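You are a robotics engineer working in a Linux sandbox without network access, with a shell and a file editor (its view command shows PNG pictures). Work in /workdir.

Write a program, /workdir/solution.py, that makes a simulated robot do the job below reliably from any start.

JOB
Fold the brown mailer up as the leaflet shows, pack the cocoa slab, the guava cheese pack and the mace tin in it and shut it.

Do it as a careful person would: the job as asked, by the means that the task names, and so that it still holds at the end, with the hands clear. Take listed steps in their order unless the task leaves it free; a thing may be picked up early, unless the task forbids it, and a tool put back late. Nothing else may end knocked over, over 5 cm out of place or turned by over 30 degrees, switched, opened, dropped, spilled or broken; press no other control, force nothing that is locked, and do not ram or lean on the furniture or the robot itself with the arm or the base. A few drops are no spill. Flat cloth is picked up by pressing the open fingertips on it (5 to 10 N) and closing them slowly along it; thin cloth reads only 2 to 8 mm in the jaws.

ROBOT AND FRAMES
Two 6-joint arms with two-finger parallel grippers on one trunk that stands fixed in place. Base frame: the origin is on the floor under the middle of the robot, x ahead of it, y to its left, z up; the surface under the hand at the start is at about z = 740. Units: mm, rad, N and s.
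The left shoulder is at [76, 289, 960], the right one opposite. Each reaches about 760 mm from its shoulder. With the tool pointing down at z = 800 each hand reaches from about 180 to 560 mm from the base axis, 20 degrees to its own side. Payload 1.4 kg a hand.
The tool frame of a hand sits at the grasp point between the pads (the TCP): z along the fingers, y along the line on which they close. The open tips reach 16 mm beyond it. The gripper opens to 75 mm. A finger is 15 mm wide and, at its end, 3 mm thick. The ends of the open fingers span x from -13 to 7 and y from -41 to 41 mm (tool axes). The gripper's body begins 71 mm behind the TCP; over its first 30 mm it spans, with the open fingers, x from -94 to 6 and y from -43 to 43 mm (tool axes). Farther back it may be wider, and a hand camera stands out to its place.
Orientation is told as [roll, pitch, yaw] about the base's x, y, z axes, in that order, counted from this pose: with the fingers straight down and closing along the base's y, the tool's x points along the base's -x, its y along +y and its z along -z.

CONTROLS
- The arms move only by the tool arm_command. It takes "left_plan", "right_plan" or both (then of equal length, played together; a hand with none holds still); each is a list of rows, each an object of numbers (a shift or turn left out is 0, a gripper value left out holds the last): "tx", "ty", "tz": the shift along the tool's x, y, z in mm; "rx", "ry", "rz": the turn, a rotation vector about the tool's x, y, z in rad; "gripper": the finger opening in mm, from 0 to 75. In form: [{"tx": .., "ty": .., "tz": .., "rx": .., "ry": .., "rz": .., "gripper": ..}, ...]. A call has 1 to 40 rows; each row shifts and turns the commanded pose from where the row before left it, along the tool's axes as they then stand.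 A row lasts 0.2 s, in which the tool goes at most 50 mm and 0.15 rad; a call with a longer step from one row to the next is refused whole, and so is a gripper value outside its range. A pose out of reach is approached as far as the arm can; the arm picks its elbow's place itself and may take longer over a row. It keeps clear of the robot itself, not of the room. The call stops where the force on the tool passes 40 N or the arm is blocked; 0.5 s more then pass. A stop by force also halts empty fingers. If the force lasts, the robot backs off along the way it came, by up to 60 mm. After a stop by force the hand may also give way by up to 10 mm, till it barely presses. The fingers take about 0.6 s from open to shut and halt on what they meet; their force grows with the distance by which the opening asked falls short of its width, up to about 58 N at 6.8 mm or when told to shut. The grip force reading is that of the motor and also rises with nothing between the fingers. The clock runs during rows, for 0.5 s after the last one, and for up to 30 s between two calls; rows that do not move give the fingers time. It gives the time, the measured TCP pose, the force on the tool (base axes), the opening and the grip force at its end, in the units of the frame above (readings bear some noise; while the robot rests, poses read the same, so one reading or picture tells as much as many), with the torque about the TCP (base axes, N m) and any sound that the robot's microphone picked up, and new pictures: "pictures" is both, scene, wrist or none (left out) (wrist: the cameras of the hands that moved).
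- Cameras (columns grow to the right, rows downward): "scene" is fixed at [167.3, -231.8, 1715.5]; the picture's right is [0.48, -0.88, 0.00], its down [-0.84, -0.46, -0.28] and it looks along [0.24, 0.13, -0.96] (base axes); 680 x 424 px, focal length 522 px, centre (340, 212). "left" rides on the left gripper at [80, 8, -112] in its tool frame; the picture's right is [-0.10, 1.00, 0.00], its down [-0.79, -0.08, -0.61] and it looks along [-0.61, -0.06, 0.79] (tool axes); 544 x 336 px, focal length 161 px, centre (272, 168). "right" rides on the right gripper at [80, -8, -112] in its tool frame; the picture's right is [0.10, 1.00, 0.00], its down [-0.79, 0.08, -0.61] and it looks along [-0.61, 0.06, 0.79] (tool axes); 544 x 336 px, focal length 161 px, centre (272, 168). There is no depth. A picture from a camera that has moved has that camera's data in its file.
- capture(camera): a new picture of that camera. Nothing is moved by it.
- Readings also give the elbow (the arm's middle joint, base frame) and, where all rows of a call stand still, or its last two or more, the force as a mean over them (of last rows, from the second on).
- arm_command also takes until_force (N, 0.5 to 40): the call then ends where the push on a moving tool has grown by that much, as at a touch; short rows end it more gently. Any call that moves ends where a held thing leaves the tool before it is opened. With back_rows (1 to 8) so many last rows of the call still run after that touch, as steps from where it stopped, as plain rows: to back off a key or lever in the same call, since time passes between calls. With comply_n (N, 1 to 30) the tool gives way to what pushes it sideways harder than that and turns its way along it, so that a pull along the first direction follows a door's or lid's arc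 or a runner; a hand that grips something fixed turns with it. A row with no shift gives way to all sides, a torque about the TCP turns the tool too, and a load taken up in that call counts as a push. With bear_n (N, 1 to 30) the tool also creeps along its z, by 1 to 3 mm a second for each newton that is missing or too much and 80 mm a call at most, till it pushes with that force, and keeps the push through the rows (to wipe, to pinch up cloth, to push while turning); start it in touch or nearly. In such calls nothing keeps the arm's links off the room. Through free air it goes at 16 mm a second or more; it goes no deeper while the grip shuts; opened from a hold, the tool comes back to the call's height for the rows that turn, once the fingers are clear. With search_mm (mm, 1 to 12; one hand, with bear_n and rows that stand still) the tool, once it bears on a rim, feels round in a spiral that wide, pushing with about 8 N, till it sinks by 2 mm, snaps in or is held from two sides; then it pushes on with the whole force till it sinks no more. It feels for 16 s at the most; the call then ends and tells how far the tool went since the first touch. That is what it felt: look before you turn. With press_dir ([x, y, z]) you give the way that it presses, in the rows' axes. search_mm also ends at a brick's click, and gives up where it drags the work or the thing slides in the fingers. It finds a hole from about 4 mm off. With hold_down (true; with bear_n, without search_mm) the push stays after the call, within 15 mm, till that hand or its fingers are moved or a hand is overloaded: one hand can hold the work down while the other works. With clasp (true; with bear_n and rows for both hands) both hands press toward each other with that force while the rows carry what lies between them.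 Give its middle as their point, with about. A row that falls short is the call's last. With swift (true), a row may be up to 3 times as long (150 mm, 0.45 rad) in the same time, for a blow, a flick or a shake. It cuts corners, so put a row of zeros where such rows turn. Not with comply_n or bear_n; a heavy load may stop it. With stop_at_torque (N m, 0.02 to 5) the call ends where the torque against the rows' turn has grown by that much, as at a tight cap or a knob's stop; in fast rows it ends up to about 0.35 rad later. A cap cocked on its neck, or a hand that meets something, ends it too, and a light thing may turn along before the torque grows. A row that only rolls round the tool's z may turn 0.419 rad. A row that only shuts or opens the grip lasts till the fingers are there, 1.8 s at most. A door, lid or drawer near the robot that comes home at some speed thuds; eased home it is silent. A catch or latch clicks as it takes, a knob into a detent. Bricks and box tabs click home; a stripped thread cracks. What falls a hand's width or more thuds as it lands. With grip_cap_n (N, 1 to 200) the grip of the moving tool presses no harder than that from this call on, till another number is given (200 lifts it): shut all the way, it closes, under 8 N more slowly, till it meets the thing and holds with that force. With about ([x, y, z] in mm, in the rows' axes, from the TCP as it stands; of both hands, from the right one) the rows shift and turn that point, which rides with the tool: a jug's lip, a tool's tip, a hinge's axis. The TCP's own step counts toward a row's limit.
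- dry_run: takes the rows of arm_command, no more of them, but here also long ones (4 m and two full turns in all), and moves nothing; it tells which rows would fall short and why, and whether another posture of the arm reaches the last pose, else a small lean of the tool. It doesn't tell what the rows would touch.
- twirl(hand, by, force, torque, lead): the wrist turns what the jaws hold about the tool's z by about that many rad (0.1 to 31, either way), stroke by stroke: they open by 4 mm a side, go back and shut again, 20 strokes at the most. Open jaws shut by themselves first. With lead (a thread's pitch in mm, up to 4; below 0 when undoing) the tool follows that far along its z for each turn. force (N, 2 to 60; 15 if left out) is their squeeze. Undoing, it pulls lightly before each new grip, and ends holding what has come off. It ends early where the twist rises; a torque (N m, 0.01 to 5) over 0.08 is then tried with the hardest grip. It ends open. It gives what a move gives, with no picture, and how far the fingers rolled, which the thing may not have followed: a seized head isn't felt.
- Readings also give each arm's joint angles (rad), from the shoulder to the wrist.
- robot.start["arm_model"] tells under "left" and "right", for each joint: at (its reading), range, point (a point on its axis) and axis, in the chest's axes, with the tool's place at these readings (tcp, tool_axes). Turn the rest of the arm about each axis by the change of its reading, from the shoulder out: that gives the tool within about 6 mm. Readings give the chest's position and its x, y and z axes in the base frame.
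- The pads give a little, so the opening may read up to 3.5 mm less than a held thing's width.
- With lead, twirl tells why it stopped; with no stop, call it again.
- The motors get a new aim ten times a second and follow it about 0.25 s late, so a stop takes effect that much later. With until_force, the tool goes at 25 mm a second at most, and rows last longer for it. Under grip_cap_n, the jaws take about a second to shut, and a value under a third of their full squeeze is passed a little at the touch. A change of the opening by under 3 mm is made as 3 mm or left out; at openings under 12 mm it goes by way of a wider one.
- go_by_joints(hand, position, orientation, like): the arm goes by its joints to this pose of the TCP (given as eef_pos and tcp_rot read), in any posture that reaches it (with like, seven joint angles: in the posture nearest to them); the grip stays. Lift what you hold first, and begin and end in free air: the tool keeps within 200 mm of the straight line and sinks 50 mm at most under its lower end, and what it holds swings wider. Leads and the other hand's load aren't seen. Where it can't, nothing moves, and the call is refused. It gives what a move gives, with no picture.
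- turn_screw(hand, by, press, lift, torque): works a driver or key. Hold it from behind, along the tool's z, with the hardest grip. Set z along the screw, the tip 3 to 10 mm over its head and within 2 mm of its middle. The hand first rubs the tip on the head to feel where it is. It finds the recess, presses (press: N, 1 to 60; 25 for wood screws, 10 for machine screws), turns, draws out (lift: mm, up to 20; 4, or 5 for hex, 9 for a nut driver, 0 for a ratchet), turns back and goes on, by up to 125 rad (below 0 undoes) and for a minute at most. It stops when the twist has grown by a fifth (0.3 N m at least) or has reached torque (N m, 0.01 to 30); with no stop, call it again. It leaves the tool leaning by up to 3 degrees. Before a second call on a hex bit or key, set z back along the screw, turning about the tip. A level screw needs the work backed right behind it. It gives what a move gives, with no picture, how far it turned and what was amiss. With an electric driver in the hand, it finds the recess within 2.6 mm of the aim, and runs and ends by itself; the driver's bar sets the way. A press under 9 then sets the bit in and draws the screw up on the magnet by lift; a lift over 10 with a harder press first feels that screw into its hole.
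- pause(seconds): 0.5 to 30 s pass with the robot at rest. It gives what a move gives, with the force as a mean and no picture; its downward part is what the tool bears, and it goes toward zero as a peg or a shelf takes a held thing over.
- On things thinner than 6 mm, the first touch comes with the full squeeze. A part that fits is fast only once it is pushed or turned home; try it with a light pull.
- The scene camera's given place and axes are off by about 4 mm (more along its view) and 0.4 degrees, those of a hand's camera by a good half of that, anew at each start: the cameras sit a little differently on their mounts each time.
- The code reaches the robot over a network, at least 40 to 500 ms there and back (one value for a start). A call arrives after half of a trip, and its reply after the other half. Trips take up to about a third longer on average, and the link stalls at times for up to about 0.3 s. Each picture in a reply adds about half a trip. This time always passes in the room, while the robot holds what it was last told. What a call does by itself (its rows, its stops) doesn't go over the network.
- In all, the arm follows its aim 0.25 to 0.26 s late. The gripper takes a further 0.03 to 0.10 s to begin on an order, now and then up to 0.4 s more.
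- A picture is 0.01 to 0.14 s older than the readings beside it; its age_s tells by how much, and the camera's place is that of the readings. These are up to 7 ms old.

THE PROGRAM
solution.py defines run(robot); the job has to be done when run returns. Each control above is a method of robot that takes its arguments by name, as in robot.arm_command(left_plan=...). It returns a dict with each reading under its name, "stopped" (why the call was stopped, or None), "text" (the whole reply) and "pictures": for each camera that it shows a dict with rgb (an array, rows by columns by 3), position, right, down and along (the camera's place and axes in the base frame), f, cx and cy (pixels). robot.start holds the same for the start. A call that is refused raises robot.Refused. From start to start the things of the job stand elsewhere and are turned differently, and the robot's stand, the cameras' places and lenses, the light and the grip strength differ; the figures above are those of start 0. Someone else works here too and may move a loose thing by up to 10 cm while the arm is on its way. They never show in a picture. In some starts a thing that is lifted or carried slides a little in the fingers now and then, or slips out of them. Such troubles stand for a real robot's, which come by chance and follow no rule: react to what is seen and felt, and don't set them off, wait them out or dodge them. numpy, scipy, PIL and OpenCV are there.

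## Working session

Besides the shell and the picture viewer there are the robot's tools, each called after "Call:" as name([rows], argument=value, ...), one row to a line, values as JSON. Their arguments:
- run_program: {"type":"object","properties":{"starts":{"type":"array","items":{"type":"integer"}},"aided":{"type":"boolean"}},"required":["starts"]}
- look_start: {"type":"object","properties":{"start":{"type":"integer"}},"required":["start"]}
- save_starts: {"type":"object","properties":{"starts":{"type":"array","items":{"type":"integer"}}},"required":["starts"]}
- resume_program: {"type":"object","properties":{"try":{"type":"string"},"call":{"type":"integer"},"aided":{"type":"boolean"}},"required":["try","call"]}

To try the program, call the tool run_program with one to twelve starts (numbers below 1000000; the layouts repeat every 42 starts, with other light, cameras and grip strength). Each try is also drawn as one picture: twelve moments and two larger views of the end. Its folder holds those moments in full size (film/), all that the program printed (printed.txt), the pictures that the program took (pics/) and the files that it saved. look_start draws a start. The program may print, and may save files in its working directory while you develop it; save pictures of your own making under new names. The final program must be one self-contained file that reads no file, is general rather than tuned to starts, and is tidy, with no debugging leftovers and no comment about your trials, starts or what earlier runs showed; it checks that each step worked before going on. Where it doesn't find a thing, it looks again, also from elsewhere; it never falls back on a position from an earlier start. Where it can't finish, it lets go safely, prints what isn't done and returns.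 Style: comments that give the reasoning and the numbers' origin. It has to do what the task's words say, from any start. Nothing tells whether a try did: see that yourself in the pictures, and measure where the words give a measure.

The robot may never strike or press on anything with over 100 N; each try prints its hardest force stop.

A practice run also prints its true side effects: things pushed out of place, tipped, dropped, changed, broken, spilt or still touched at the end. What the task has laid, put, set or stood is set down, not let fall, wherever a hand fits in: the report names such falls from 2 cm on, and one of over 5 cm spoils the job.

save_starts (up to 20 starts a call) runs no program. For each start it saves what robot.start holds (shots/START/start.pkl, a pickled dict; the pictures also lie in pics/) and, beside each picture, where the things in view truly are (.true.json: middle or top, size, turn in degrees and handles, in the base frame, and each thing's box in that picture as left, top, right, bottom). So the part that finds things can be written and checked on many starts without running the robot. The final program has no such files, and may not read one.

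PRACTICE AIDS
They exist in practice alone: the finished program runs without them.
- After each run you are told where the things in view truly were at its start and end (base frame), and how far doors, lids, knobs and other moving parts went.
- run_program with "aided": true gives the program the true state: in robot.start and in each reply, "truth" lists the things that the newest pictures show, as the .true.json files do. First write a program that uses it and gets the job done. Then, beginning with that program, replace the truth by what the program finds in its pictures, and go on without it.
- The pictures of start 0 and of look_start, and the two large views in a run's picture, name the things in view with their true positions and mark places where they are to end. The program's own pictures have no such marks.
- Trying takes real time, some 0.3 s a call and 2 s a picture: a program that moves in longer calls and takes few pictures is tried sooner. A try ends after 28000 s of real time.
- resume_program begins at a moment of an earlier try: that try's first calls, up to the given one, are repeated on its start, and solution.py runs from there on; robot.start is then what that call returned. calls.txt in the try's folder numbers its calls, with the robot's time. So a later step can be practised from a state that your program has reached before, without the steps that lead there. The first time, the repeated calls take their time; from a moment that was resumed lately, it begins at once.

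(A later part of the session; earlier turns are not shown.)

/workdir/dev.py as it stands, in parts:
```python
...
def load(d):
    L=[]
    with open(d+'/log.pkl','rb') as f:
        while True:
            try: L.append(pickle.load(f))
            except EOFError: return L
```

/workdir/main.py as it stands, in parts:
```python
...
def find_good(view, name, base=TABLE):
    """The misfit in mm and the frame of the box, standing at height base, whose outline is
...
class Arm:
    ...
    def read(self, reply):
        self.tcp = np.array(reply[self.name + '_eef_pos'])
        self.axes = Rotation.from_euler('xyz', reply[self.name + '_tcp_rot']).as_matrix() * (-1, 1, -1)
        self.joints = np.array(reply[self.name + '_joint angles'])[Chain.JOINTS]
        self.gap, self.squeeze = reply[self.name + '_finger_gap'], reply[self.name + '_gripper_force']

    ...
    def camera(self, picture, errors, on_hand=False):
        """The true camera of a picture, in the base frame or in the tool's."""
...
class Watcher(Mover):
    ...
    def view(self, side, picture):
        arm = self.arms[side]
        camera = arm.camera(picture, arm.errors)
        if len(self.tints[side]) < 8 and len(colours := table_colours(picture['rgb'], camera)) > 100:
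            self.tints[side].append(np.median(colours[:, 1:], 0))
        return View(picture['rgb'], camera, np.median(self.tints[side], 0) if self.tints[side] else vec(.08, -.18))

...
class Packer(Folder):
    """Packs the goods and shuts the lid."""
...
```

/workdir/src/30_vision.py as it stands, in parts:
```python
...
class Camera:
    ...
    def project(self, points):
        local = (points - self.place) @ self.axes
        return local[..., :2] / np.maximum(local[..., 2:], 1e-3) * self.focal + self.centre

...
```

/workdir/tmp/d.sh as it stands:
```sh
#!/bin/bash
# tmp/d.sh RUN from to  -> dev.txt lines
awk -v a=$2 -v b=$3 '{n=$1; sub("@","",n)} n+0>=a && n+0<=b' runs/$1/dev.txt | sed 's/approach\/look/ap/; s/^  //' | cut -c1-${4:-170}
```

```bash
cd /workdir && tmp/d.sh 082_start29 322 365 170; echo; tmp/d.sh 082_start39 338 400 170
```

```text
322 see l insist/measure_ear/look ok 1 0.95/120 [ 4 -4  0] B:90/91 t+:86/94 i+:94/86 be-:90/98
@322 722s try 1: a side wall would not lock
325 see l get_under/ap ok 1 0.89/113 [ 1 -6  0] t+:86/94 i+:94/86 be-:90/98
326 726s lock_side/roll_side/get_under at=(385,3,750,-88,6) r[88  7 29]g9.0
327 728s lock_side/roll_side/get_under o-=4 l[187   5   0]g0.0
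328 730s lock_side/roll_side/get_under o-=11 t-=6 i-=6 at=(385,3,743,-89,1) r[84  3 28]g9.0
329 733s lock_side/roll_side/sweep o-=40 t-=8 l[160   7  72]g11.9
330 see l lock_side/roll_side/look BAD 2 0.58/97 [ 5 -7  0] t+:86/94 i+:94/86 be-:88/98 o-:38/40 t-:-1/8 i-:-1/7
332 see l lock_side/roll_side/look ok 1 0.92/99 [ 6 -4 -1] t+:86/94 i+:94/86 be-:90/98 o-:21/40
333 741s lock_side/roll_side/sweep o-=23 t-=0 l[ 76   1 100]g45.0
335 746s lock_side/roll_side/release i-=0 at=(386,3,741,-89,0) r[174   6  98]g40.0
338 754s insist/lock_side/squeeze_side fe-=89 be-=89 l[90  4 12]g2.5
339 756s insist/lock_side fe-=84 o-=20 at=(387,6,741,-89,0) l[91  4 95]g69.5
341 see l lock_side/measure_side/look ok 1 0.96/128 [ 6 -2 -1] t+:86/93 i+:94/86 o-:18/20 t-:2/0 i-:2/0
343 see l check/measure_side/look ok 1 0.96/127 [ 6 -3 -1] t+:86/93 i+:94/86 o-:18/20 t-:2/0 i-:2/0
@343 760s try 2: a side wall would not lock
345 see r hold/ap ok 1 0.76/114 [ 5 -6  0] t+:86/93 i+:94/86
347 767s roll_side/hold/shut_on i+=87 r[84  6 31]g9.0
350 see l roll_side/ap ok 1 0.81/110 [ 1 -8  0] t+:86/93 i+:94/87
351 776s lock_side/roll_side/sweep o-=47 t-=4 i-=3 l[158   6  73]g11.9
352 see l lock_side/roll_side/look ok 1 0.79/82 [ 7 -5  1] t+:86/93 i+:94/87 o-:46/47
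353 779s lock_side/roll_side/sweep fe-=90 o-=90 t-=8 i-=6 l[81  5 99]g44.6
354 781s insist/lock_side/roll_side t-=46 i-=13 l[58  3 85]g44.6
355 784s lock_side/roll_side/release t+=92 r[174   6  99]g40.0
356 786s insist/lock_side/roll_side t-=98 at=(387,-5,741,-89,0) l[84  5 53]g45.0
357 788s insist/lock_side/roll_side i-=47 l[83  7 17]g44.6
358 791s insist/lock_side/squeeze_side t-=67 i-=113 at=(389,0,743,-87,1) l[86  8 17]g8.6
359 792s lock_side/squeeze_side/stroke_side t-=70 i-=105 at=(385,8,745,-87,2) l[89  4 24]g13.7
360 794s lock_side/squeeze_side/stroke_side t-=67 i-=113 l[92  3 23]g8.6
361 795s lock_side/squeeze_side/stroke_side t-=70 i-=104 at=(383,10,744,-88,1) l[92  3 22]g13.7
362 797s lock_side/squeeze_side/stroke_side i-=111 at=(383,8,744,-88,1) l[93  3 22]g8.6
363 799s lock_side/squeeze_side/stroke_side i-=107 at=(384,8,741,-88,0) l[92  4 22]g14.4
364 800s lock_side/squeeze_side/stroke_side i-=111 l[92  3 23]g8.6
365 802s lock_side/squeeze_side/stroke_side i-=107 l[90  4 24]g12.2

338 788s insist/lock_side/roll_side be+=97 o+=88 t+=98 at=(391,10,741,-91,0) r[83  3 54]g44.8
339 790s insist/lock_side/roll_side be+=91 i+=45 r[80  7 19]g44.8
340 792s insist/lock_side/squeeze_side o+=90 t+=68 i+=112 at=(391,9,744,-92,1) r[81  7 20]g8.4
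341 794s lock_side/squeeze_side/stroke_side t+=71 i+=104 at=(387,0,744,-92,2) r[84  2 26]g13.7
342 796s lock_side/squeeze_side/stroke_side F=89 t+=69 i+=111 at=(383,-1,745,-91,1) r[88  0 24]g8.7
343 798s lock_side/squeeze_side/stroke_side t+=71 i+=104 at=(385,-2,743,-91,1) r[88  2 25]g14.0
344 799s lock_side/squeeze_side/stroke_side t+=67 i+=113 at=(384,0,744,-91,0) r[89  1 24]g8.7
345 801s lock_side/squeeze_side/stroke_side t+=70 i+=108 at=(385,0,741,-91,0) r[88  2 25]g13.7
346 803s lock_side/squeeze_side/stroke_side t+=68 i+=112 r[87  2 25]g8.7
347 805s lock_side/squeeze_side/stroke_side t+=71 i+=103 at=(387,0,742,-91,0) r[86  3 26]g13.7
348 806s lock_side/squeeze_side/stroke_side t+=68 i+=112 STOP row 3 (right hand): the held thing left the tool; the commanded pose is r[87  3 26]g8.4
348 MISHAP stopped in row 3 (right hand): the held thing left the tool;
349 809s insist/let_go fe+=85 o+=52 t+=52 i+=64 at=(377,3,741,-96,0) r[ 82 -31  92]g48.4
352 see r check/measure_side/look ok 1 0.90/114 [4 3 0] fe+:76/85 o+:51/52 t+:48/52 i+:67/64
@352 813s try 2: a side wall would not lock
354 see l hold/ap ok 1 0.83/102 [1 3 0] fe+:78/85
356 822s roll_side/hold/shut_on i-=92 l[86  5 31]g9.0
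357 823s lock_side/roll_side/hold at=(387,-1,742,-91,0) l[86  5 32]g9.0
360 see r roll_side/ap ok 1 0.83/81 [4 3 0] fe+:78/85
361 830s lock_side/roll_side/sweep fe+=90 o+=90 r[84  3 55]g45.4
362 834s lock_side/roll_side/release fe+=86 o+=56 at=(382,34,742,-88,0) l[174   2  97]g40.0
363 836s insist/lock_side/roll_side o+=44 t+=55 i+=66 at=(392,53,741,-88,0) r[82 10 63]g45.1
364 838s insist/lock_side/roll_side fe+=88 at=(392,53,743,-88,2) r[64 45 61]g45.1
365 841s insist/lock_side/squeeze_side fe+=84 o+=40 i+=62 at=(394,68,741,-94,0) r[86 10 23]g0.0
366 844s insist/lock_side at=(405,119,741,-100,0) r[89  5 98]g70.0
368 see r lock_side/measure_side/look ok 2 1.00/89 [4 4 0] fe+:78/84 o+:44/40 t+:49/55 i+:67/62
370 see r check/measure_side/look ok 1 0.95/93 [3 4 0] fe+:77/84 o+:44/40 t+:47/55 i+:69/62
@370 849s try 3: a side wall would not lock
373 see l hold/ap ok 1 0.80/125 [2 6 0] fe+:77/84 i+:70/62
375 860s bring_back/hold/shut_on at=(405,121,742,-101,0) l[85  5 30]g9.0
376 864s insist/bring_back/hold at=(390,-1,742,-91,0) l[86  6 31]g9.0
378 869s insist/bring_back/release o+=45 l[174   4  98]g40.0
380 see l insist/bring_back/look ok 1 0.93/97 [3 1 1] fe+:77/84 i+:69/62
382 see r check/measure_side/look ok 1 0.97/119 [3 5 1] fe+:77/84 o+:43/45 t+:47/54 i+:69/62
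@382 873s try 4: a side wall would not lock
384 see l hold/ap ok 1 0.78/127 [2 5 0] i+:69/62
389 see r roll_side/ap ok 1 0.80/82 [4 3 0] 
390 889s lock_side/roll_side/sweep fe+=90 o+=90 t+=52 i+=64 r[83  4 56]g45.4
391 893s lock_side/roll_side/release fe+=86 o+=56 t-=87 at=(383,36,742,-87,0) l[175   4  99]g40.0
392 896s insist/lock_side/roll_side o+=45 t+=55 i+=66 at=(393,55,741,-87,0) r[84 11 63]g45.4
393 898s insist/lock_side/roll_side at=(393,55,743,-87,2) r[66 45 60]g45.4
394 900s insist/lock_side/squeeze_side fe+=84 o+=41 i+=63 at=(409,79,741,-100,0) r[84 10 24]g0.0
395 903s insist/lock_side o+=46 at=(421,115,741,-104,0) r[87  5 98]g70.0
396 905s measure_side/look/travel B=89 r[ 110 -102  187]g0.0
397 see r lock_side/measure_side/look ok 2 0.95/89 [4 5 0] o+:44/46 t+:50/55 i+:67/63
399 see r check/measure_side/look ok 1 0.92/93 [3 5 1] fe+:78/85 o+:44/46 t+:48/55 i+:70/63
@399 908s try 5: a side wall would not lock
```

```bash
cd /workdir && cat tmp/g.py; cat tmp/clear.py; for r in runs/081_start* runs/082_start*; do echo -n "$(basename $r): "; awk '/STEP the (first|second)/{printf " |%s:", $5} /roll_side.* i[+-]=(4[0-9]|[6-7][0-9])/{if(!s){s=$1}} /HEARD.*click/{printf " %s->%s(%d) %s", s,$1,$1-s,$3; s=0} END{print ""}' $r/dev.txt | sed 's/insist\///g; s/lock_side\///g; s/squeeze_side\///g'; done
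```

```text
import sys; sys.path.insert(0,'/workdir')
from dev import *
L=load('runs/'+sys.argv[1]); a,b=int(sys.argv[2]),int(sys.argv[3]); h=sys.argv[4]; ever={}
for r in L:
    ever.update({t['name'].replace('brown mailer ',''):t for t in r.get('truth',[])})
    if a<=r['n']<=b and r['call']=='arm_command':
        print(r['n'],r[h+'_finger_gap'],r[h+'_gripper_force'],round(r[h+'_force'][2]),round(r[h+'_eef_pos'][2]-740),*[round(ever[f'{h} {k}']['now']) for k in('wall top','inner wall')],r.get('heard',''))
# clearance of hand spheres vs true mailer at call n: tmp/clear.py RUN ck n side
import sys,pickle; sys.path.insert(0,'/workdir')
import numpy as np, dev, main as M
run,ck,side=sys.argv[1],int(sys.argv[2]),int(sys.argv[3])
L={r['n']:r for r in dev.load(run)}; c=pickle.load(open(f'{run}/ck{ck}.pkl','rb'))['d']
a=c['arms'][side]; m=c['mailer']
for n in map(int,sys.argv[4:]):
    a.read(L[n]); j=a.joints+a.joint_errors(a.joints,a.errors); ce,ra=a.spheres(j,a.gap)
    d=M.card_distance(m.frames(),ce)-ra; loc=(ce-m.origin)@m.axes
    print(n,'force',L[n][a.name+'_force'],a.joints.round(2).tolist())
    for k in np.argsort(d)[:4]: print('    ',k,len(d),loc[k].round(),ra[k].round(),d[k].round())
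    print('    joints pts',((a.chain.forward(j)[2]+a.errors[6:9]-m.origin)@m.axes).round()[2:].tolist())
081_start0:  |first: 296->302(6) squeeze_side |second: 346->355(9) stroke_side
081_start1:  |first: 272->298(26) stroke_side |second: 345->365(20) stroke_side
081_start12:  |first: 316->322(6) stroke_side |second: 364->368(4) stroke_side
081_start29: 
081_start3:  |first: 261->265(4) stroke_side |second: 306->310(4) stroke_side
081_start39:  |first: 297->303(6) squeeze_side |second: 347->351(4) stroke_side
081_start6:  |first:
081_start8:  |first: 275->637(362) squeeze_side |second: 688->859(171) squeeze_side
082_start1:  |first: 236->244(8) stroke_side |second: 288->293(5) stroke_side
082_start28:  |first: 269->278(9) stroke_side |second: 322->330(8) stroke_side
082_start29:  |first: 286->291(5) stroke_side |second: 357->367(10) stroke_side
082_start3: 
082_start36:  |first:
082_start39:  |first: 290->295(5) stroke_side |second:
082_start6:  |first:
082_start8:  |first: 240->289(49) lock_side |second: 327->334(7) stroke_side
```

```bash
cd /workdir && cat src/35_table.py src/70_table.py
```

```text
# ---------------------------------------------------------------- seeing the table and the goods

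MAP_CELL = 6.0
MAP_POINTS = np.stack(np.meshgrid(np.arange(-60, 860, MAP_CELL), np.arange(-720, 720, MAP_CELL), [TABLE],
                                  indexing='ij'), -1)[:, :, 0]


def on_map(layer, points):
    cell = np.rint((points[..., :2] - MAP_POINTS[0, 0, :2]) / MAP_CELL).astype(int)
    cell = np.clip(cell, 0, np.array(layer.shape) - 1)
    return layer[cell[..., 0], cell[..., 1]]


def from_above(views, layer):
    """The mean of a layer of several views on a map of the table, and how well each cell is seen."""
    total = weight = 0
    for view in views:
        pixels = view.camera.project(MAP_POINTS)
        seen = sample(view.known, pixels) * (300 / np.linalg.norm(MAP_POINTS - view.camera.place, axis=-1)) ** 3
        total, weight = total + seen * sample(layer(view).astype('f4'), pixels), weight + seen
    return (total / (weight + .01)).astype('f4'), weight


def find_blank(views):
    """The flat blank anywhere within reach and at any turn: card inside it, none around it."""
    card, _ = from_above(views, lambda view: (2 * view.card - 1) * (view.red < .25))
    offsets = np.stack(np.meshgrid(*[np.arange(-52, 53) * MAP_CELL] * 2, indexing='ij'), -1)
    x, y = MAP_POINTS[..., 0], MAP_POINTS[..., 1]
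    best = -np.inf, None
    for yaw in range(-180, 180, 4):
        cell = np.clip(offsets @ turn(UP, yaw)[:2, :2] + MAP_ORIGIN, 0, 511).astype(int)
        inside = (PANEL_MAP[cell[..., 1], cell[..., 0]] >= 0).astype('f4')
        around = cv2.dilate(inside, np.ones((13, 13))) - inside
        score = cv2.filter2D(card, -1, (inside / inside.sum() - around / around.sum()) / 2, borderType=cv2.BORDER_CONSTANT)
        score[(x < 130) | (x > 640) | (abs(y) > 450)] = -1
        k = np.unravel_index(score.argmax(), score.shape)
        if score[k] > best[0]:
            best = score[k], BENCH.at(x[k], y[k], yaw)
    return best


def find_leaflet(views, blank, goods):
    """A map of the distance from the leaflet: brown drawings on paper that is less green than
    the table.  Glare is less green too, but it is bright."""
    red, blue, light = (from_above(views, attrgetter(layer))[0] for layer in ('red', 'blue', 'light'))
    found = (red > .05) | ((red + blue > .025) & (red > -.025) & (light < .05))
    found &= (MAP_POINTS[..., 0] > 540) & (abs(MAP_POINTS[..., 1]) < 420)
    found[found] = card_distance(blank.frames(), MAP_POINTS[found]) > 14
    for good in goods:
        found &= np.linalg.norm(MAP_POINTS - good.origin, axis=-1) > 75
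    found = cv2.morphologyEx(found.astype('u1'), cv2.MORPH_OPEN, np.ones((4, 4)))
    return np.minimum(cv2.distanceTransform(1 - found, cv2.DIST_L2, 5), 200) * MAP_CELL - 10


# Length and width, measured from pictures; the largest goes in first.
GOODS = {'cocoa slab': (85, 45), 'guava cheese pack': (70, 42), 'mace tin': (62, 44)}
THICK = 16
COMPASS = np.array([(cos(a), sin(a)) for a in range(0, 360, 15)]).T


def coloured_patches(view, name):
    """Outlines of the patches with this good's colour.  Slab and pack are much redder than
    card, and of them only the pink pack is bluer than the table; the tin is much less blue."""
    mask = view.blue < -.35 if name == 'mace tin' else view.red > .27
    mask = cv2.morphologyEx((mask & (view.known > 0)).astype('u1'), cv2.MORPH_CLOSE, np.ones((3, 3)))
    count, labels, boxes, _ = cv2.connectedComponentsWithStats(mask)
    for k in range(1, count):
        if boxes[k, 4] > 30:
            patch = labels == k
            red, blue = np.median(view.red[patch]), np.median(view.blue[patch])
            if name == ('mace tin' if red < .3 and blue < -.35 else 'guava cheese pack' if blue > .125 else 'cocoa slab'):
                yield np.argwhere(patch)[:, ::-1]


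def find_good(view, name, base=TABLE):
    """The misfit in mm and the frame of the box, standing at height base, whose outline is
    most like that of a patch of its colour.  Outlines are compared by their extent in 24 directions."""
    camera, (length, width) = view.camera, GOODS[name]
    corners = np.array([(u * length / 2, v * width / 2, z) for u in (-1, 1) for v in (-1, 1) for z in (0, THICK)])
    best = np.inf, None
    for patch in coloured_patches(view, name):
        x, y, _ = middle = camera.on_plane(patch.mean(0), base + THICK / 2)
        if not (120 < x < 780 and abs(y) < 680):
            continue
        extent = (patch @ COMPASS).max(0) + .5

        def misses(place):
            pixels = camera.project(corners @ turn(UP, place[2]).T + (*place[:2], base))
            return np.r_[(pixels @ COMPASS).max(0) + place[3] - extent, 2 * place[3]]

        for yaw in 0, 60, 120:
            fit = least_squares(misses, (x, y, yaw, 0), max_nfev=12)
            # Half a pixel is added so that a far, small patch cannot fit by chance.
            misfit = (np.sqrt(np.mean(fit.fun ** 2)) + .5) * np.linalg.norm(middle - camera.place) / camera.focal
            if misfit < best[0]:
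                best = misfit, Mailer(vec(*fit.x[:2], base), turn(UP, fit.x[2]))
    return best


# ---------------------------------------------------------------- clearing the table and laying the blank out

def ahead(u, v, z, lean):
    return Pose(vec(u, v, z), attitude(vec(0, sin(lean), -cos(lean)), -EY), 0)


# Two rounds of views that cover the table within reach; the second is used if the first fails.
SURVEYS = [[ahead(130, 330, 250, 10), Pose(vec(250, 330, 250), aimed(88, 0, 0), 0),
            Pose(vec(430, 330, 230), aimed(88, 0, 0), 0), ahead(340, 400, 230, 20)],
           [ahead(420, 300, 250, 0), Pose(vec(400, 440, 200), aimed(80, 0, 30), 0),
            Pose(vec(230, 420, 250), aimed(80, 0, -30), 0), ahead(200, 280, 250, -10)]]


def take(tilt, lift=0):
    """The jaws across a good, in its frame, with the camera over its near end."""
    return Pose(vec(-3, 0, 4 + lift), attitude(vec(-sin(tilt), 0, -cos(tilt)), EX), 70)


def touch(pose, force):
    """Land lightly first: a force that built up in the air would shift the landing."""
    return [pose.shifted(0, 0, 6), pose.pressing(1), pose.pressing(1), pose.pressing(force)]


class Clearer(Watcher):
    """Finds everything, moves the goods out of the way and drags the blank to where both
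    hands can work on it."""
    PACKING_TILT = 25  # the fingers' slanted backs then clear the box's side wall

    def __init__(self, robot):
        super().__init__(robot)
        self.goods = {}
        self.lead_side = -1    # the hand that raises the back wall; the lid is turned its way
        self.turntable = None  # where the blank is turned

    def survey(self, poses):
        shots = []
        for pose in poses:
            for side in sorted(HAND, key=lambda s: s * self.arms[s].tcp[1]):
                self.travel(side, pose, BENCH)
            shots += [(side, self.snap(side)) for side in HAND]
        return shots

    def note_goods(self, views, names):
        """Note where these goods are; False if one is missing."""
        found = {name: min((find_good(view, name) for view in views), key=itemgetter(0)) for name in names}
        self.goods.update({name: place for name, (misfit, place) in found.items() if misfit < 12})
        return all(misfit < 12 for misfit, _ in found.values())

    def take_stock(self):
        shots = []
        for poses in SURVEYS:
            shots += self.survey(poses)
            views = [self.view(*shot) for shot in shots]
            score, blank = find_blank(views)
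            if score < .45:
                continue
            self.believe(1, blank)
            self.note_goods(views, GOODS)
            self.board = find_leaflet(views, blank, self.goods.values())
            if min([self.calibrate(side) for side in HAND]) < 2:
                continue
            # With the arms' errors known, the same pictures give a much truer map.
            views = [self.view(*shot) for shot in shots]
            if self.note_goods(views, GOODS):
                self.board = find_leaflet(views, find_blank(views)[1], self.goods.values())
                return self.choose_places()
        raise Failed('the blank and the three goods were not all found')

    def choose_places(self):
        """As far from the trunk as the leaflet allows, for the hands need room on that side.
        Turning the lid 20 degrees aside gains room for the hand that goes behind it."""
        def room(side, x):
            blank = self.mailer.at(x, -20 * side, -90 - 20 * side)
            corners = [(-55, 275), (55, 275), (-128, 190), (90, 325), (170, 320)]
            return on_map(self.board, np.array([vec(u * side, v, 0) for u, v in corners]) @ blank.axes.T + blank.origin).min()

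        options = [(min(room(side, x), 15), x, -side) for side in HAND for x in range(325, 376, 5)]
        _, x, other = max(options)
        self.lead_side = side = -other
        self.work = self.mailer.at(x, -20 * side, -90 - 20 * side)
        spots = [vec(x, y, TABLE) for x in range(420, 329, -10) for y in (10, 40, -20)]
        self.turntable = max(spots, key=lambda spot: min(on_map(self.board, spot), BLANK_RADIUS + 15))

    # The goods

    def hand_for(self, place):
        return 1 if place.origin[1] < 0 else -1

    def radial(self, side, point):
        """A frame at this point in which the hand comes from its shoulder."""
        x, y, _ = (self.arms[side].chain.points[0] - point) * side
        return BENCH.at(*point[:2], np.arctan2(y, x) / DEG)

    def grip_for(self, place, tilts):
        """A tilt, and the good's frame either way round, with which the hand can take it."""
        side = self.hand_for(place)
        frames = [place.at(*place.origin[:2], place.yaw + flip) for flip in (0, 180)]
        frames.sort(key=lambda frame: abs(wrap(frame.yaw - self.radial(side, place.origin).yaw)))
        return next(((tilt, frame) for tilt in tilts for frame in frames
                     if all(self.reaches(side, take(tilt, lift), frame) for lift in (0, 60))), None)

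    def sight(self, name):
        """Look at a good from close by, and again if it is not where it was."""
        for poses in [None] + SURVEYS:
            if poses and not self.note_goods([self.view(*shot) for shot in self.survey(poses)], [name]):
                continue
            side = self.hand_for(self.goods[name])
            if apart(self.arms[-side].tcp, self.goods[name].origin) < 330:
                self.aside(-side)
            # Glare on its top may hide it from one of these directions, not from all.
            for axes, distance in [(aimed(65, 0, 0), 110), (aimed(45, 0, 0), 170), (aimed(88, 0, 60), 120),
                                   (aimed(88, 0, -60), 120), (aimed(45, 0, 80), 200), (aimed(65, 0, 0), 150)]:
                pose, frame = facing(UP * 8, axes, distance).but(gap=70), self.radial(side, self.goods[name].origin)
                if self.reaches(side, pose, frame):
                    self.travel(side, pose, frame)
                    misfit, place = find_good(self.view(side, self.snap(side)), name)
                    if misfit < 8:
                        moved, self.goods[name] = apart(place.origin, self.goods[name].origin), place
                        if misfit < 3.5 and moved < 40:
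                            return place
        raise Failed(f'the {name} is not to be seen')

    def has(self, side, name):
        return self.arms[side].holding and abs(self.arms[side].gap - GOODS[name][1]) < 7

    def pick(self, name, tilt, frame, lift):
        """Take a good, gently enough for soft food, and lift it."""
        side = self.hand_for(frame)
        self.travel(side, take(tilt, 60), frame)
        misfit, place = find_good(self.view(side, self.snap(side)), name)
        if misfit < 3.5:
            self.goods[name] = place
            if apart(place.origin, frame.origin) > 12:
                return False
            frame = frame.at(*place.origin[:2], frame.yaw + wrap(2 * (place.yaw - frame.yaw)) / 2)
        self.move(side, [take(tilt, 30), take(tilt), take(tilt)], 80, frame)
        self.move(side, [take(tilt).but(gap=0)] * 8, frame=frame, grip_cap_n=7)
        self.arms[side].holding = take(tilt)
        if not self.has(side, name):
            self.let_go(side)
            return False
        self.move(side, [take(tilt, lift).but(gap=None)], frame=frame)
        return True

    def put(self, side, name, pose, frame, lift):
        """Set the good down from above; False if it is no longer in the jaws."""
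        arm, pose = self.arms[side], pose.but(gap=None)
        self.move(side, [pose] * 2, 60, frame)
        held = self.has(side, name)
        arm.holding = None
        self.move(side, [pose.but(gap=GOODS[name][1] + 9)] * 3 + [pose.shifted(0, 0, lift)], frame=frame)
        return held

    def in_the_way(self, point):
        """Whether the blank, on its way to the work place, or a hand at work would come there."""
        start = self.mailer
        way = [replace(start, origin=start.origin + (self.turntable - start.middle) * part) for part in np.linspace(0, 1, 8)]
        if any(start.angles.values()):
            way = [start]
        return (min(apart(point, self.turntable), apart(point, self.work.middle)) < BLANK_RADIUS + 80
                or min(card_distance(blank.frames(), point[None])[0] for blank in way) < 65)

    def free_spot(self, name, side, tilt):
        """A frame out of the way, where that hand can set the good down and take it for packing."""
        others = [place.origin for other, place in self.goods.items() if other != name]
        spots = [vec(x, -side * u, TABLE) for x in range(360, 541, 20) for u in range(300, 521 if side > 0 else 411, 20)]
        for spot in sorted(spots, key=lambda spot: apart(spot, vec(360, -side * 370, 0))):
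            frame = self.radial(side, spot)
            if (all(apart(spot, other) > 105 for other in others) and not self.in_the_way(spot)
                    and all(self.reaches(side, take(t, 60), frame) for t in (tilt, self.PACKING_TILT))):
                return frame
        return None

    def slide_good(self, name):
        """Push a good that the jaws cannot take toward the hand's best reach."""
        place = self.goods[name]
        side = self.hand_for(place)
        way = unit(vec(400, -side * 330, TABLE) - place.origin)
        behind = abs(way @ place.axes)[:2] @ GOODS[name][:2] / 2
        frames = [self.radial(side, place.origin + way * (length - behind)) for length in (-14, 80)]
        for axes in aimed(80, 0, 0), aimed(65, 0, 0), aimed(50, 0, 0), aimed(88, 0, 90), aimed(88, 0, -90), aimed(40, 0, 0):
            pose = Pose(vec(0, 0, 5), axes, 0)
            if all(self.reaches(side, pose.shifted(0, 0, lift), frame) for frame in frames for lift in (0, 30)):
                self.travel(side, pose.shifted(0, 0, 30), frames[0])
                self.move(side, [pose], 60, frames[0])
                self.move(side, [pose, pose.shifted(0, 0, 50)], 60, frames[1])
                self.goods[name] = replace(place, origin=place.origin + way * 70)
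                return self.sight(name)
        raise Failed(f'the {name} is out of reach')

    def set_aside(self, name, may_shuffle=True):
        """One try at moving a good to a free spot."""
        place = self.sight(name)
        side, grip = self.hand_for(place), self.grip_for(place, (self.PACKING_TILT, 10, 40, -12, -22))
        if not grip:
            return self.slide_good(name)
        spot = self.free_spot(name, side, grip[0])
        if not spot:
            neighbour = min(set(self.goods) - {name}, key=lambda other: apart(self.goods[other].origin, vec(440, -side * 360, 0)))
            if not may_shuffle:
                raise Failed(f'there is no room for the {name}')
            return self.set_aside(neighbour, False)
        # Carried just over the other goods, it has no way to fall.
        if self.pick(name, *grip, 22):
            self.move(side, [take(grip[0], 22).but(gap=None)], 120, spot)
            if self.put(side, name, take(grip[0], 1), spot, 60):
                self.goods[name] = spot

    def clear_table(self):
        for name in sorted(GOODS, key=lambda name: -abs(self.goods[name].origin[1])):
            self.persist(f'the {name} stays in the way', partial(self.set_aside, name),
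                         lambda: not self.in_the_way(self.goods[name].origin)
                         and self.grip_for(self.goods[name], [self.PACKING_TILT]), 6)

    # The blank

    def find_flat(self):
        """Look at the blank after it has been moved; the picture also improves the arm's model."""
        self.forget_place()
        side = self.hand_for(self.mailer)
        if not self.learn(side, self.snap(side)):
            self.look(side)

    def drag(self):
        """One stroke toward the work place: first to the turntable, there round by up to 50
        degrees.  Two fingertips draw the blank along, or one where the other cannot reach."""
        blank, twist = self.mailer, wrap(self.work.yaw - self.mailer.yaw)
        last = abs(twist) < 25
        goal = self.work.middle if last else self.turntable
        twist = np.clip(twist, -50, 50) if apart(blank.middle, goal) < 60 else 0
        frames = [BENCH.at(*(blank.middle + (goal - blank.middle) * part)[:2], -90 + twist * (part - .5))
                  for part in np.linspace(0, 1, 5)]
        tips = {}
        for side in HAND:
            # The widest spread at which the fingertip is well inside the card.
            for u in range(110, 50, -5):
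                tips[side] = Pose(vec(u, 0, CARD), attitude(vec(-.3, 0, -1), vec(1, -.5, 0)), 0)
                around = self.placed(side, tips[side], frames[0]).point + 14 * np.c_[COMPASS.T, np.zeros(24)]
                if card_distance(blank.frames(), around).max() < 2:
                    break
        if not all(self.reaches(side, tips[side].shifted(0, 0, 50), frames[0]) for side in HAND):
            side = self.hand_for(blank)
            tips = {side: tips[side].but(point=vec(0, 0, CARD))}
            self.aside(-side)
        for side in sorted(tips, key=lambda s: apart(self.arms[s].tcp, blank.middle)):
            self.travel(side, tips[side].shifted(0, 0, 50), frames[0])
        self.find_flat()
        if apart(self.mailer.middle, blank.middle) > 12:
            return

        def go(frame, poses, speed=60):
            self.play({side: [self.placed(side, pose, frame) for pose in poses(side)] for side in tips}, speed)

        force, lead = 7 / len(tips), dict.fromkeys(tips, np.zeros(3))
        go(frames[0], lambda side: touch(tips[side], force))
        self.play({side: [self.placed(side, tips[side].pressing(force), f) for f in frames[1:]] for side in tips}, 60)
        for _ in range(2):  # the soft arms lag by a centimetre or two
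            for side in tips:
                lead[side] = lead[side] + (tips[side].point - self.where(side, frame=frames[-1]).point) * (1, 1, 0)
            go(frames[-1], lambda side: [tips[side].pressing(force).shifted(*lead[side])])
        go(frames[-1], lambda side: [tips[side], tips[side].shifted(0, 0, 90)], 100)
        axes = turn(UP, twist) @ blank.axes
        self.believe(1, replace(blank, origin=goal - axes[:, 1] * 45, axes=axes))
        self.find_flat()

    def lay_out(self):
        self.persist('the blank could not be dragged into place', self.drag, lambda: not self.astray(10, 4), 14)
        for side in HAND:
            self.calibrate(side)
```

```bash
cd /workdir && cat src/90_close.py src/99_run.py; tmp/d.sh 082_start28 358 395 150;  tmp/d.sh 082_start28 20 75 150 | grep -v " see "
```

```text
# ---------------------------------------------------------------- packing and shutting

LID_CREASE = BACK_CREASE + UP * WALL
WING_ATTITUDES = [(-30, 34, -5, 80), (0, 30, 0, 80), (40, 27, 5, 80), (70, 25, 15, 80), (100, 25, 30, 80),
                  (130, 25, 42, 65), (175, 25, 48, 45)]


def behind_wing(angle, force=0):
    """Closed fingers on the outside of a wing of the upright lid, which gives forward a little."""
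    along, onward = vec(cos(angle), -sin(angle), 0), vec(-sin(angle), -cos(angle), 0)
    crease = vec(WING_U, FLOOR_V + np.interp(angle, [0, 30, 70, 120], [0, -7, -6, 0]), 108)
    return Pose(crease + along * np.interp(angle, [30, 70], [44, 41]) - 5 * onward, scheduled(WING_ATTITUDES, angle),
                0, force=onward * force)


def lid_and_flap(lid, flap):
    """The flap's crease, and along the lid and along the flap, with the lid this far from upright."""
    along_lid, along_flap = risen(EY, 90 + lid)[0], risen(EY, 90 + lid + flap)[0]
    return LID_CREASE + LID * along_lid, along_lid, along_flap


def flap_pinch(lid, flap, gap=0):
    crease, _, along = lid_and_flap(lid, flap)
    return Pose(crease + 28 * along + 25 * EX, attitude(-EX * cos(58) - along * sin(58), EX - along), gap)


def cup(lid, flap, gap=44, down=3):
    """Open jaws over the corner of lid and flap; the front finger curls the flap under."""
    crease, _, along = lid_and_flap(lid, flap)
    point = crease + along * np.interp(lid, [0, 9, 56], [47, 43, 40]) + np.cross(along, EX) * CARD / 2 + 15 * EX
    axes = turn(EY, np.interp(lid, [0, 56], [32, 15])) @ straddle(np.interp(lid, [0, 9, 20, 38, 56], [15, 2, 7, 8, 22]))
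    return Pose(point, axes, gap, fingertip(gap, 1), -UP * down)


def on_lid(lid, back, tilt, gap, down):
    """The rear fingertip on the lid, this far back from its front edge."""
    crease, along, _ = lid_and_flap(lid, 0)
    return Pose(crease - along * back + np.cross(along, EX) * CARD / 2 + 15 * EX, turn(EY, 15) @ straddle(tilt),
                gap, fingertip(gap, -1), -UP * down)


class Packer(Folder):
    """Packs the goods and shuts the lid."""

    def __init__(self, robot):
        super().__init__(robot)
        self.packed = []

    def put_in(self, name):
        """One try at laying a good on the stack in the middle of the box."""
        place = self.sight(name)
        side, grip = self.hand_for(place), self.grip_for(place, [self.PACKING_TILT])
        if not grip:
            return self.set_aside(name)
        self.travel(-side, FROM_AFAR)
        if not self.pick(name, *grip, 22):
            return
        level = take(self.PACKING_TILT, CARD + THICK * len(self.packed) + 3).but(gap=None)
        pose = level.turned(EX, 10, UP * RIM)  # leaning, so that the wrist clears the flap
        # Low as far as the box, then up beside it and in over the rim, in front of the wing.
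        self.move(side, [level.but(point=vec(220, -12, 26))], 120)
        self.look(-side)
        self.arms[side].frame = self.mailer
        if not self.has(side, name):
            return self.let_go(side)
        self.move(side, [pose.but(point=vec(u, v, z)) for u, v, z in
                         [(175, -12, 28), (160, -12, 88), (27, -6, 88), (-3, 0, 82)]], 120)
        if self.put(side, name, pose, None, 90 - pose.point[2]):
            self.packed.append(name)
            del self.goods[name]
        self.move(side, [pose.but(point=vec(240, -20, 130))], 150)

    def pack(self, name):
        self.insist(f'the {name} could not be packed', partial(self.put_in, name), lambda: None,
                    lambda: name in self.packed, 7)

    def lean(self):
        return self.angle('back') + self.angle('lid') - 90

    def push_wing(self, side):
        name = sided('wing', side)
        self.stand_by(side)
        self.hold(-side, HIGH_PINCH, 8)
        start = min(self.angle(name), 70) - 35
        self.approach(side, behind_wing(start).shifted(70, 0, 5))
        self.move(side, [behind_wing(start)], 120)
        self.sweep(side, behind_wing, (start, 0), (start + 50, 1.2), (100, 2), (150, 2.5), (178, 4))
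        self.wait(1)
        self.sweep(side, behind_wing, (178, 2), (70, 0))
        self.move(side, [behind_wing(70).shifted(70, -10, 20)], 120)
        self.expect({name: 95})

    def measure_wing(self, side):
        self.release(-side)
        self.stand_by(-side)
        self.look(side, facing(vec(40, 30, 110), aimed(60, 60, 40), 150),
                  anywhere('lid', -15, 30), anywhere(sided('wing', side), -10, 130))

    def fold_wing(self, side):
        self.insist('a wing would not stay in', partial(self.push_wing, side), partial(self.measure_wing, side),
                    lambda: self.angle(sided('wing', side)) > 84)

    def measure_lid(self, side):
        self.look(side, facing(vec(40, 0, 110), aimed(30, 0, 90), 170),
                  anywhere('lid', -15, 100), anywhere('flap', -10, 130))

    def bend_flap(self, side):
        """A flap that is still straight would tip the lid instead of folding, so it is bent in the jaws."""
        self.stand_by(-side)
        self.approach(side, flap_pinch(self.lean(), self.angle('flap'), 40).backed(50))
        self.move(side, [flap_pinch(self.lean(), self.angle('flap'), 40)], 80)
        self.shut_on(side, [flap_pinch(self.lean(), self.angle('flap'))] * 7, CARD, 15)
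        self.move(side, [flap_pinch(0, flap) for flap in np.linspace(self.angle('flap'), 78, 9)[1:]], 80)
        self.wait(12)
        opened = flap_pinch(0, 45, 30)
        self.move(side, [flap_pinch(0, flap) for flap in (65, 55, 45)] + [opened] * 3 + [opened.backed(60)], 80)

    def tuck(self, side):
        """Curl the flap to 116 degrees and bring the lid down with it until the flap's edge is
        behind the front wall; then the rear finger takes over and presses the lid home."""
        self.travel(-side, FROM_AFAR)
        lid, flap = max(self.lean(), 0), self.angle('flap')
        self.approach(side, cup(lid, flap - 8, 70, 0).shifted(90, -10, 25))
        self.move(side, [cup(lid, flap - 8, 70, 0).shifted(0, -8, 12)], 120)
        # The jaws stay wide until the rear finger has passed down behind the lid.
        stages = [(0, 38, 70, 0), (3, 50, 70, 1), (6, 62, 70, 2), (8, 75, 70, 2.5), (9, 90, 70, 3), (9, 100, 70, 3),
                  (9, 101, 58, 3), (10, 103, 48, 3), (13, 110, 45, 3), (17, 116, 44, 3)]
        poses = [cup(max(lid, l), f, gap, down) for l, f, gap, down in stages if f > flap - 5]
        poses += [cup(l, 116) for l in (22, 28, 34, 40, 45, 50) if l > lid]
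        poses += [on_lid(*stage) for stage in [(53, 44, 20, 45, 3), (58, 46, 18, 45, 3), (63, 47, 16, 45, 3),
                                               (67, 48, 14, 45, 3), (71, 48, 12, 52, 3), (74, 46, 10, 62, 3),
                                               (78, 45, 8, 75, 4), (83, 44, 5, 75, 5), (88, 43, 2, 75, 7), (90, 43, 2, 75, 12)]]
        self.follow(side, poses)
        self.wait(10)
        here = self.where(side)
        self.move(side, [here, here.shifted(30, 0, 90)], 80)
        self.wait(3)

    def shut(self):
        measure = partial(self.measure_lid, 1)
        self.insist('the flap would not bend', partial(self.bend_flap, 1), measure, lambda: self.angle('flap') > 25)
        self.insist('the lid would not stay shut', partial(self.tuck, 1), measure, lambda: self.lean() > 84)

    def hands_clear(self):
        for side in HAND:
            if self.arms[side].holding:
                self.let_go(side)
        for side in HAND:
            self.aside(side)

    def steps(self):
        return [('finding the things', self.take_stock),
                ('clearing the table', self.clear_table),
                ('laying the blank out', self.lay_out),
                ('the front wall', self.raise_front),
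                ('the back wall', self.raise_back),
                ('setting the box square', lambda: self.square_up(-self.lead_side)),
                ('the first side', lambda: self.fold_side(self.lead_side)),
                ('the second side', lambda: self.fold_side(-self.lead_side)),
                *[(f'packing the {name}', partial(self.pack, name)) for name in GOODS],
                *[(f'the {HAND[side]} wing', partial(self.fold_wing, side)) for side in HAND],
                ('shutting the lid', self.shut)]


def run(robot):
    packer = Packer(robot)
    steps = packer.steps()
    for k, (_, step) in enumerate(steps):
        try:
            step()
        except (Failed, Mishap, robot.Refused) as trouble:
            print(f'Stopped: {trouble}. Not done: {", ".join(name for name, _ in steps[k:])}.')
            break
    else:
        print('The mailer is folded, packed and shut.')
    try:
        packer.hands_clear()
    except (Mishap, robot.Refused) as trouble:
        print(f'The hands could not be drawn clear: {trouble}.')
358 781s insist/put_in/pick guava=(368,357,766,11,1) l[355 -31  22]g41.6
359 784s insist/put_in guava=(387,229,770,-91,1) l[221 -13  26]g41.6
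360 see r insist/put_in/look ok 1 0.89/93 [-12   2   0] 
361 788s insist/put_in guava=(388,6,826,-91,11) l[-3 -3 82]g41.6
362 790s insist/put_in/put guava=(394,2,772,-91,11) l[-6  5 28]g41.6
363 792s insist/put_in/put guava=(395,2,767,-91,0) l[-4  6 87]g50.8
@364 794s STEP packing the mace tin
@364 794s try 1: the mace tin could not be packed
@369 804s try 2: the mace tin could not be packed
@374 812s try 3: the mace tin could not be packed
@379 821s try 4: the mace tin could not be packed
@384 829s try 5: the mace tin could not be packed
@389 837s try 6: the mace tin could not be packed
@394 846s try 7: the mace tin could not be packed
@46 78s STEP clearing the table
@46 78s try 1: the guava cheese pack stays in the way
52 91s set_aside/pick guava=(586,276,748,77,0) l[406 113   6]g41.6
53 92s set_aside/pick guava=(581,276,757,77,1) l[405 108  16]g41.6
54 95s set_aside guava=(369,358,765,12,0) l[ 429 -116   23]g41.6
55 96s set_aside/put guava=(371,358,748,11,0) l[ 430 -114    6]g41.6
@56 98s try 1: the cocoa slab stays in the way
62 110s set_aside/pick cocoa=(426,181,748,57,0) l[274 -18   5]g44.8
63 110s set_aside/pick cocoa=(422,183,764,57,1) l[275 -22  21]g44.8
64 113s set_aside cocoa=(468,397,768,15,0) l[493 -30  25]g44.8
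65 114s set_aside/put cocoa=(470,398,748,15,0) l[494 -28   6]g44.8
@66 116s STEP laying the blank out
@66 116s try 1: the blank could not be dragged into place
71 127s drag at=(382,-21,742,-104,0) r[17 60  2]g0.0 l[200   6   3]g0.0
72 128s drag at=(383,-10,742,-104,0) r[ 3 58  3]g0.0 l[213   4   3]g0.0
@75 131s try 2: the blank could not be dragged into place
```

```bash
cd /workdir && cat > tmp/gd.py <<'E'
# tmp/gd.py RUN ck name n... : good estimates from captures
import sys,pickle; sys.path.insert(0,'/workdir')
import numpy as np, dev, main as M, cv2
run,ck,name='runs/'+sys.argv[1],int(sys.argv[2]),[g for g in M.GOODS if g.startswith(sys.argv[3])][0]
L={r['n']:r for r in dev.load(run)}; c=pickle.load(open(f'{run}/ck{ck}.pkl','rb'))
p=M.Packer.__new__(M.Packer); p.__dict__.update(c['d']); ims=[]
for n in range(int(sys.argv[4]),int(sys.argv[5])+1):
    r=L[n]
    if r['call']!='capture': continue
    for h,pic in r['pictures'].items():
        if h=='scene': continue
        side=1 if h=='right' else -1; k=max(i for i in L if i<n and L[i]['call']!='capture'); p.arms[side].read(L[k])
        v=p.view(side,{**pic,'joints':p.arms[side].joints}); mis,pl=M.find_good(v,name)
        t=[t for t in r['truth'] if t['name']==name]
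        print(n,h,round(mis,1),pl and (pl.origin,round(pl.yaw)),t and (t[0]['centre'],t[0]['yaw']))
        im=pic['rgb'].copy()
        if pl:
            l,w=M.GOODS[name]
            for z in(0,16): cv2.polylines(im,[v.camera.project(np.array([(u*l/2,vv*w/2,z) for u,vv in((-1,-1),(1,-1),(1,1),(-1,1))])@pl.axes.T+pl.origin).round().astype('i4')],True,(0,0,255))
        ims.append(im)
ims+=[0*ims[0]]*(len(ims)%2)
cv2.imwrite('tmp/o.png',np.vstack([np.hstack(ims[k:k+2]) for k in range(0,len(ims),2)])[...,::-1])
E
python tmp/gd.py 082_start28 364 mace 365 369; tmp/d.sh 082_start3 0 100 150 | tail -20; sed -n 1,80p src/30_vision.py
```

```text
366 right 2.6 (array([ 575.7, -316.4,  740. ]), 84) ([589.0, -315.0, 748.0], 84.0)
369 right 2.2 (array([ 587.2, -328.9,  740. ]), 83) ([589.0, -315.0, 748.0], 84.0)
@46 85s try 1: the mace tin stays in the way
              and self.grip_for(self.goods[name], [self.PACKING_TILT]), 6)
               ^^^^^^^^^^^^^^^^^^^^^^^^^^^^^^^^^^^^^^^^^^^^^^^^^^^^^^^^^^^^
File "/workdir/dev.py", line 48, in persist
  try: super().persist(what,go,done,*a)
       ~~~~~~~~~~~~~~~^^^^^^^^^^^^^^^^^
File "/workdir/main.py", line 1146, in persist
  attempt()
  ~~~~~~~^^
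File "/workdir/dev.py", line 46, in go
  try: attempt()
       ~~~~~~~^^
File "/workdir/main.py", line 1350, in set_aside
  return self.slide_good(name)
         ~~~~~~~~~~~~~~~^^^^^^
File "/workdir/main.py", line 1343, in slide_good
  raise Failed(f'the {name} is out of reach')
main.Failed: the mace tin is out of reach

FINAL {'F': 0, 'B': 0, 'lid': 0, 'flap': 0, 'fe+': 0, 'be+': 0, 'o+': 0, 't+': 0, 'i+': 0, 'w+': 0, 'fe-': 0, 'be-': 0, 'o-': 0, 't-': 0, 'i-': 0, 'w-
# ---------------------------------------------------------------- seeing the mailer

@dataclass(frozen=True)
class Camera:
    place: np.ndarray
    axes: np.ndarray
    focal: float
    centre: np.ndarray

    def project(self, points):
        local = (points - self.place) @ self.axes
        return local[..., :2] / np.maximum(local[..., 2:], 1e-3) * self.focal + self.centre

    def rays(self, pixels):
        flat = (pixels - self.centre) / self.focal
        return np.concatenate([flat, np.ones_like(flat[..., :1])], -1) @ self.axes.T

    def on_plane(self, pixels, z):
        rays = self.rays(pixels)
        return self.place + rays * (z - self.place[2]) / np.minimum(rays[..., 2:], -1e-6)


def sample(image, pixels):
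    """Interpolated values at a 2-D array of pixels; zeros outside the picture."""
    pixels = np.clip(pixels, -9, 9999).astype('f4')
    return cv2.remap(image, pixels[..., 0], pixels[..., 1], cv2.INTER_LINEAR)


def pixel_grid(rgb, step=1):
    return np.mgrid[:rgb.shape[0]:step, :rgb.shape[1]:step][::-1].transpose(1, 2, 0).astype(float)


def log_colours(rgb):
    """Per pixel: log green, log red/green, log blue/green."""
    logs = np.log(rgb.astype('f4') + 6)
    tint = cv2.GaussianBlur(logs[..., ::2] - logs[..., 1:2], (0, 0), .9)
    return np.dstack([cv2.GaussianBlur(logs[..., 1], (0, 0), .6), tint])


def table_colours(rgb, camera):
    """Samples of the bare table, the brightest thing in the work area, without burnt-out ones."""
    spots = camera.on_plane(pixel_grid(rgb, 4), TABLE)
    inside = (abs(spots[..., 0] - 410) < 140) & (abs(spots[..., 1]) < 480) & (rgb[::4, ::4].max(-1) < 248)
    colours = log_colours(rgb)[::4, ::4][inside]
    return colours[colours[:, 0] >= np.percentile(colours[:, 0], 65)] if len(colours) else colours


class View:
    """One picture, with its colours counted from the table's, which cancels light and cast."""

    def __init__(self, rgb, camera, table_tint):
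        self.rgb, self.camera = rgb, camera
        colours = log_colours(rgb)
        self.light = colours[..., 0] - np.percentile(colours[..., 0], 85)
        self.red, self.blue = (colours[..., 1:] - table_tint).transpose(2, 0, 1).astype('f4')
        # Card is 0.10 redder than the table (more in shade); the table itself varies by 0.03.
        card = np.clip((self.red - .025) / .05, 0, 1)
        # Dark and colourless is a gripper, which may hide card: no evidence either way.
        dark = ((self.light < -.95) & (abs(self.red) < .13)).astype('u1')
        dark = cv2.dilate(cv2.morphologyEx(dark, cv2.MORPH_OPEN, np.ones((5, 5))), np.ones((3, 3)))
        self.known = (1 - dark).astype('f4')
        self.card = card * self.known
        self.layers = np.dstack([self.light, np.clip(self.red, -.1, .4), self.card, self.known]).astype('f4')


Edges = namedtuple('Edges', 'point panel pixel normal length outline')


def visible_edges(mailer, camera, use):
    """Edge points of the panels marked in use that the camera should see as a line."""
    frames = mailer.frames()
    chosen = use[RIM_PANEL]
    panel = RIM_PANEL[chosen]
    axes = frames[0][panel]
    point = np.einsum('nij,nj->ni', axes, RIM_POINT[chosen]) + frames[1][panel]
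    out, face = np.einsum('nij,nj->ni', axes, RIM_NORMAL[chosen]), axes[:, :, 2]
    middle = camera.project(point)
    along = camera.project(point + np.cross(face, out)) - middle
    scale = np.linalg.norm(along, axis=1) + 1e-9
    normal = along[:, ::-1] * (1, -1) / scale[:, None]
```

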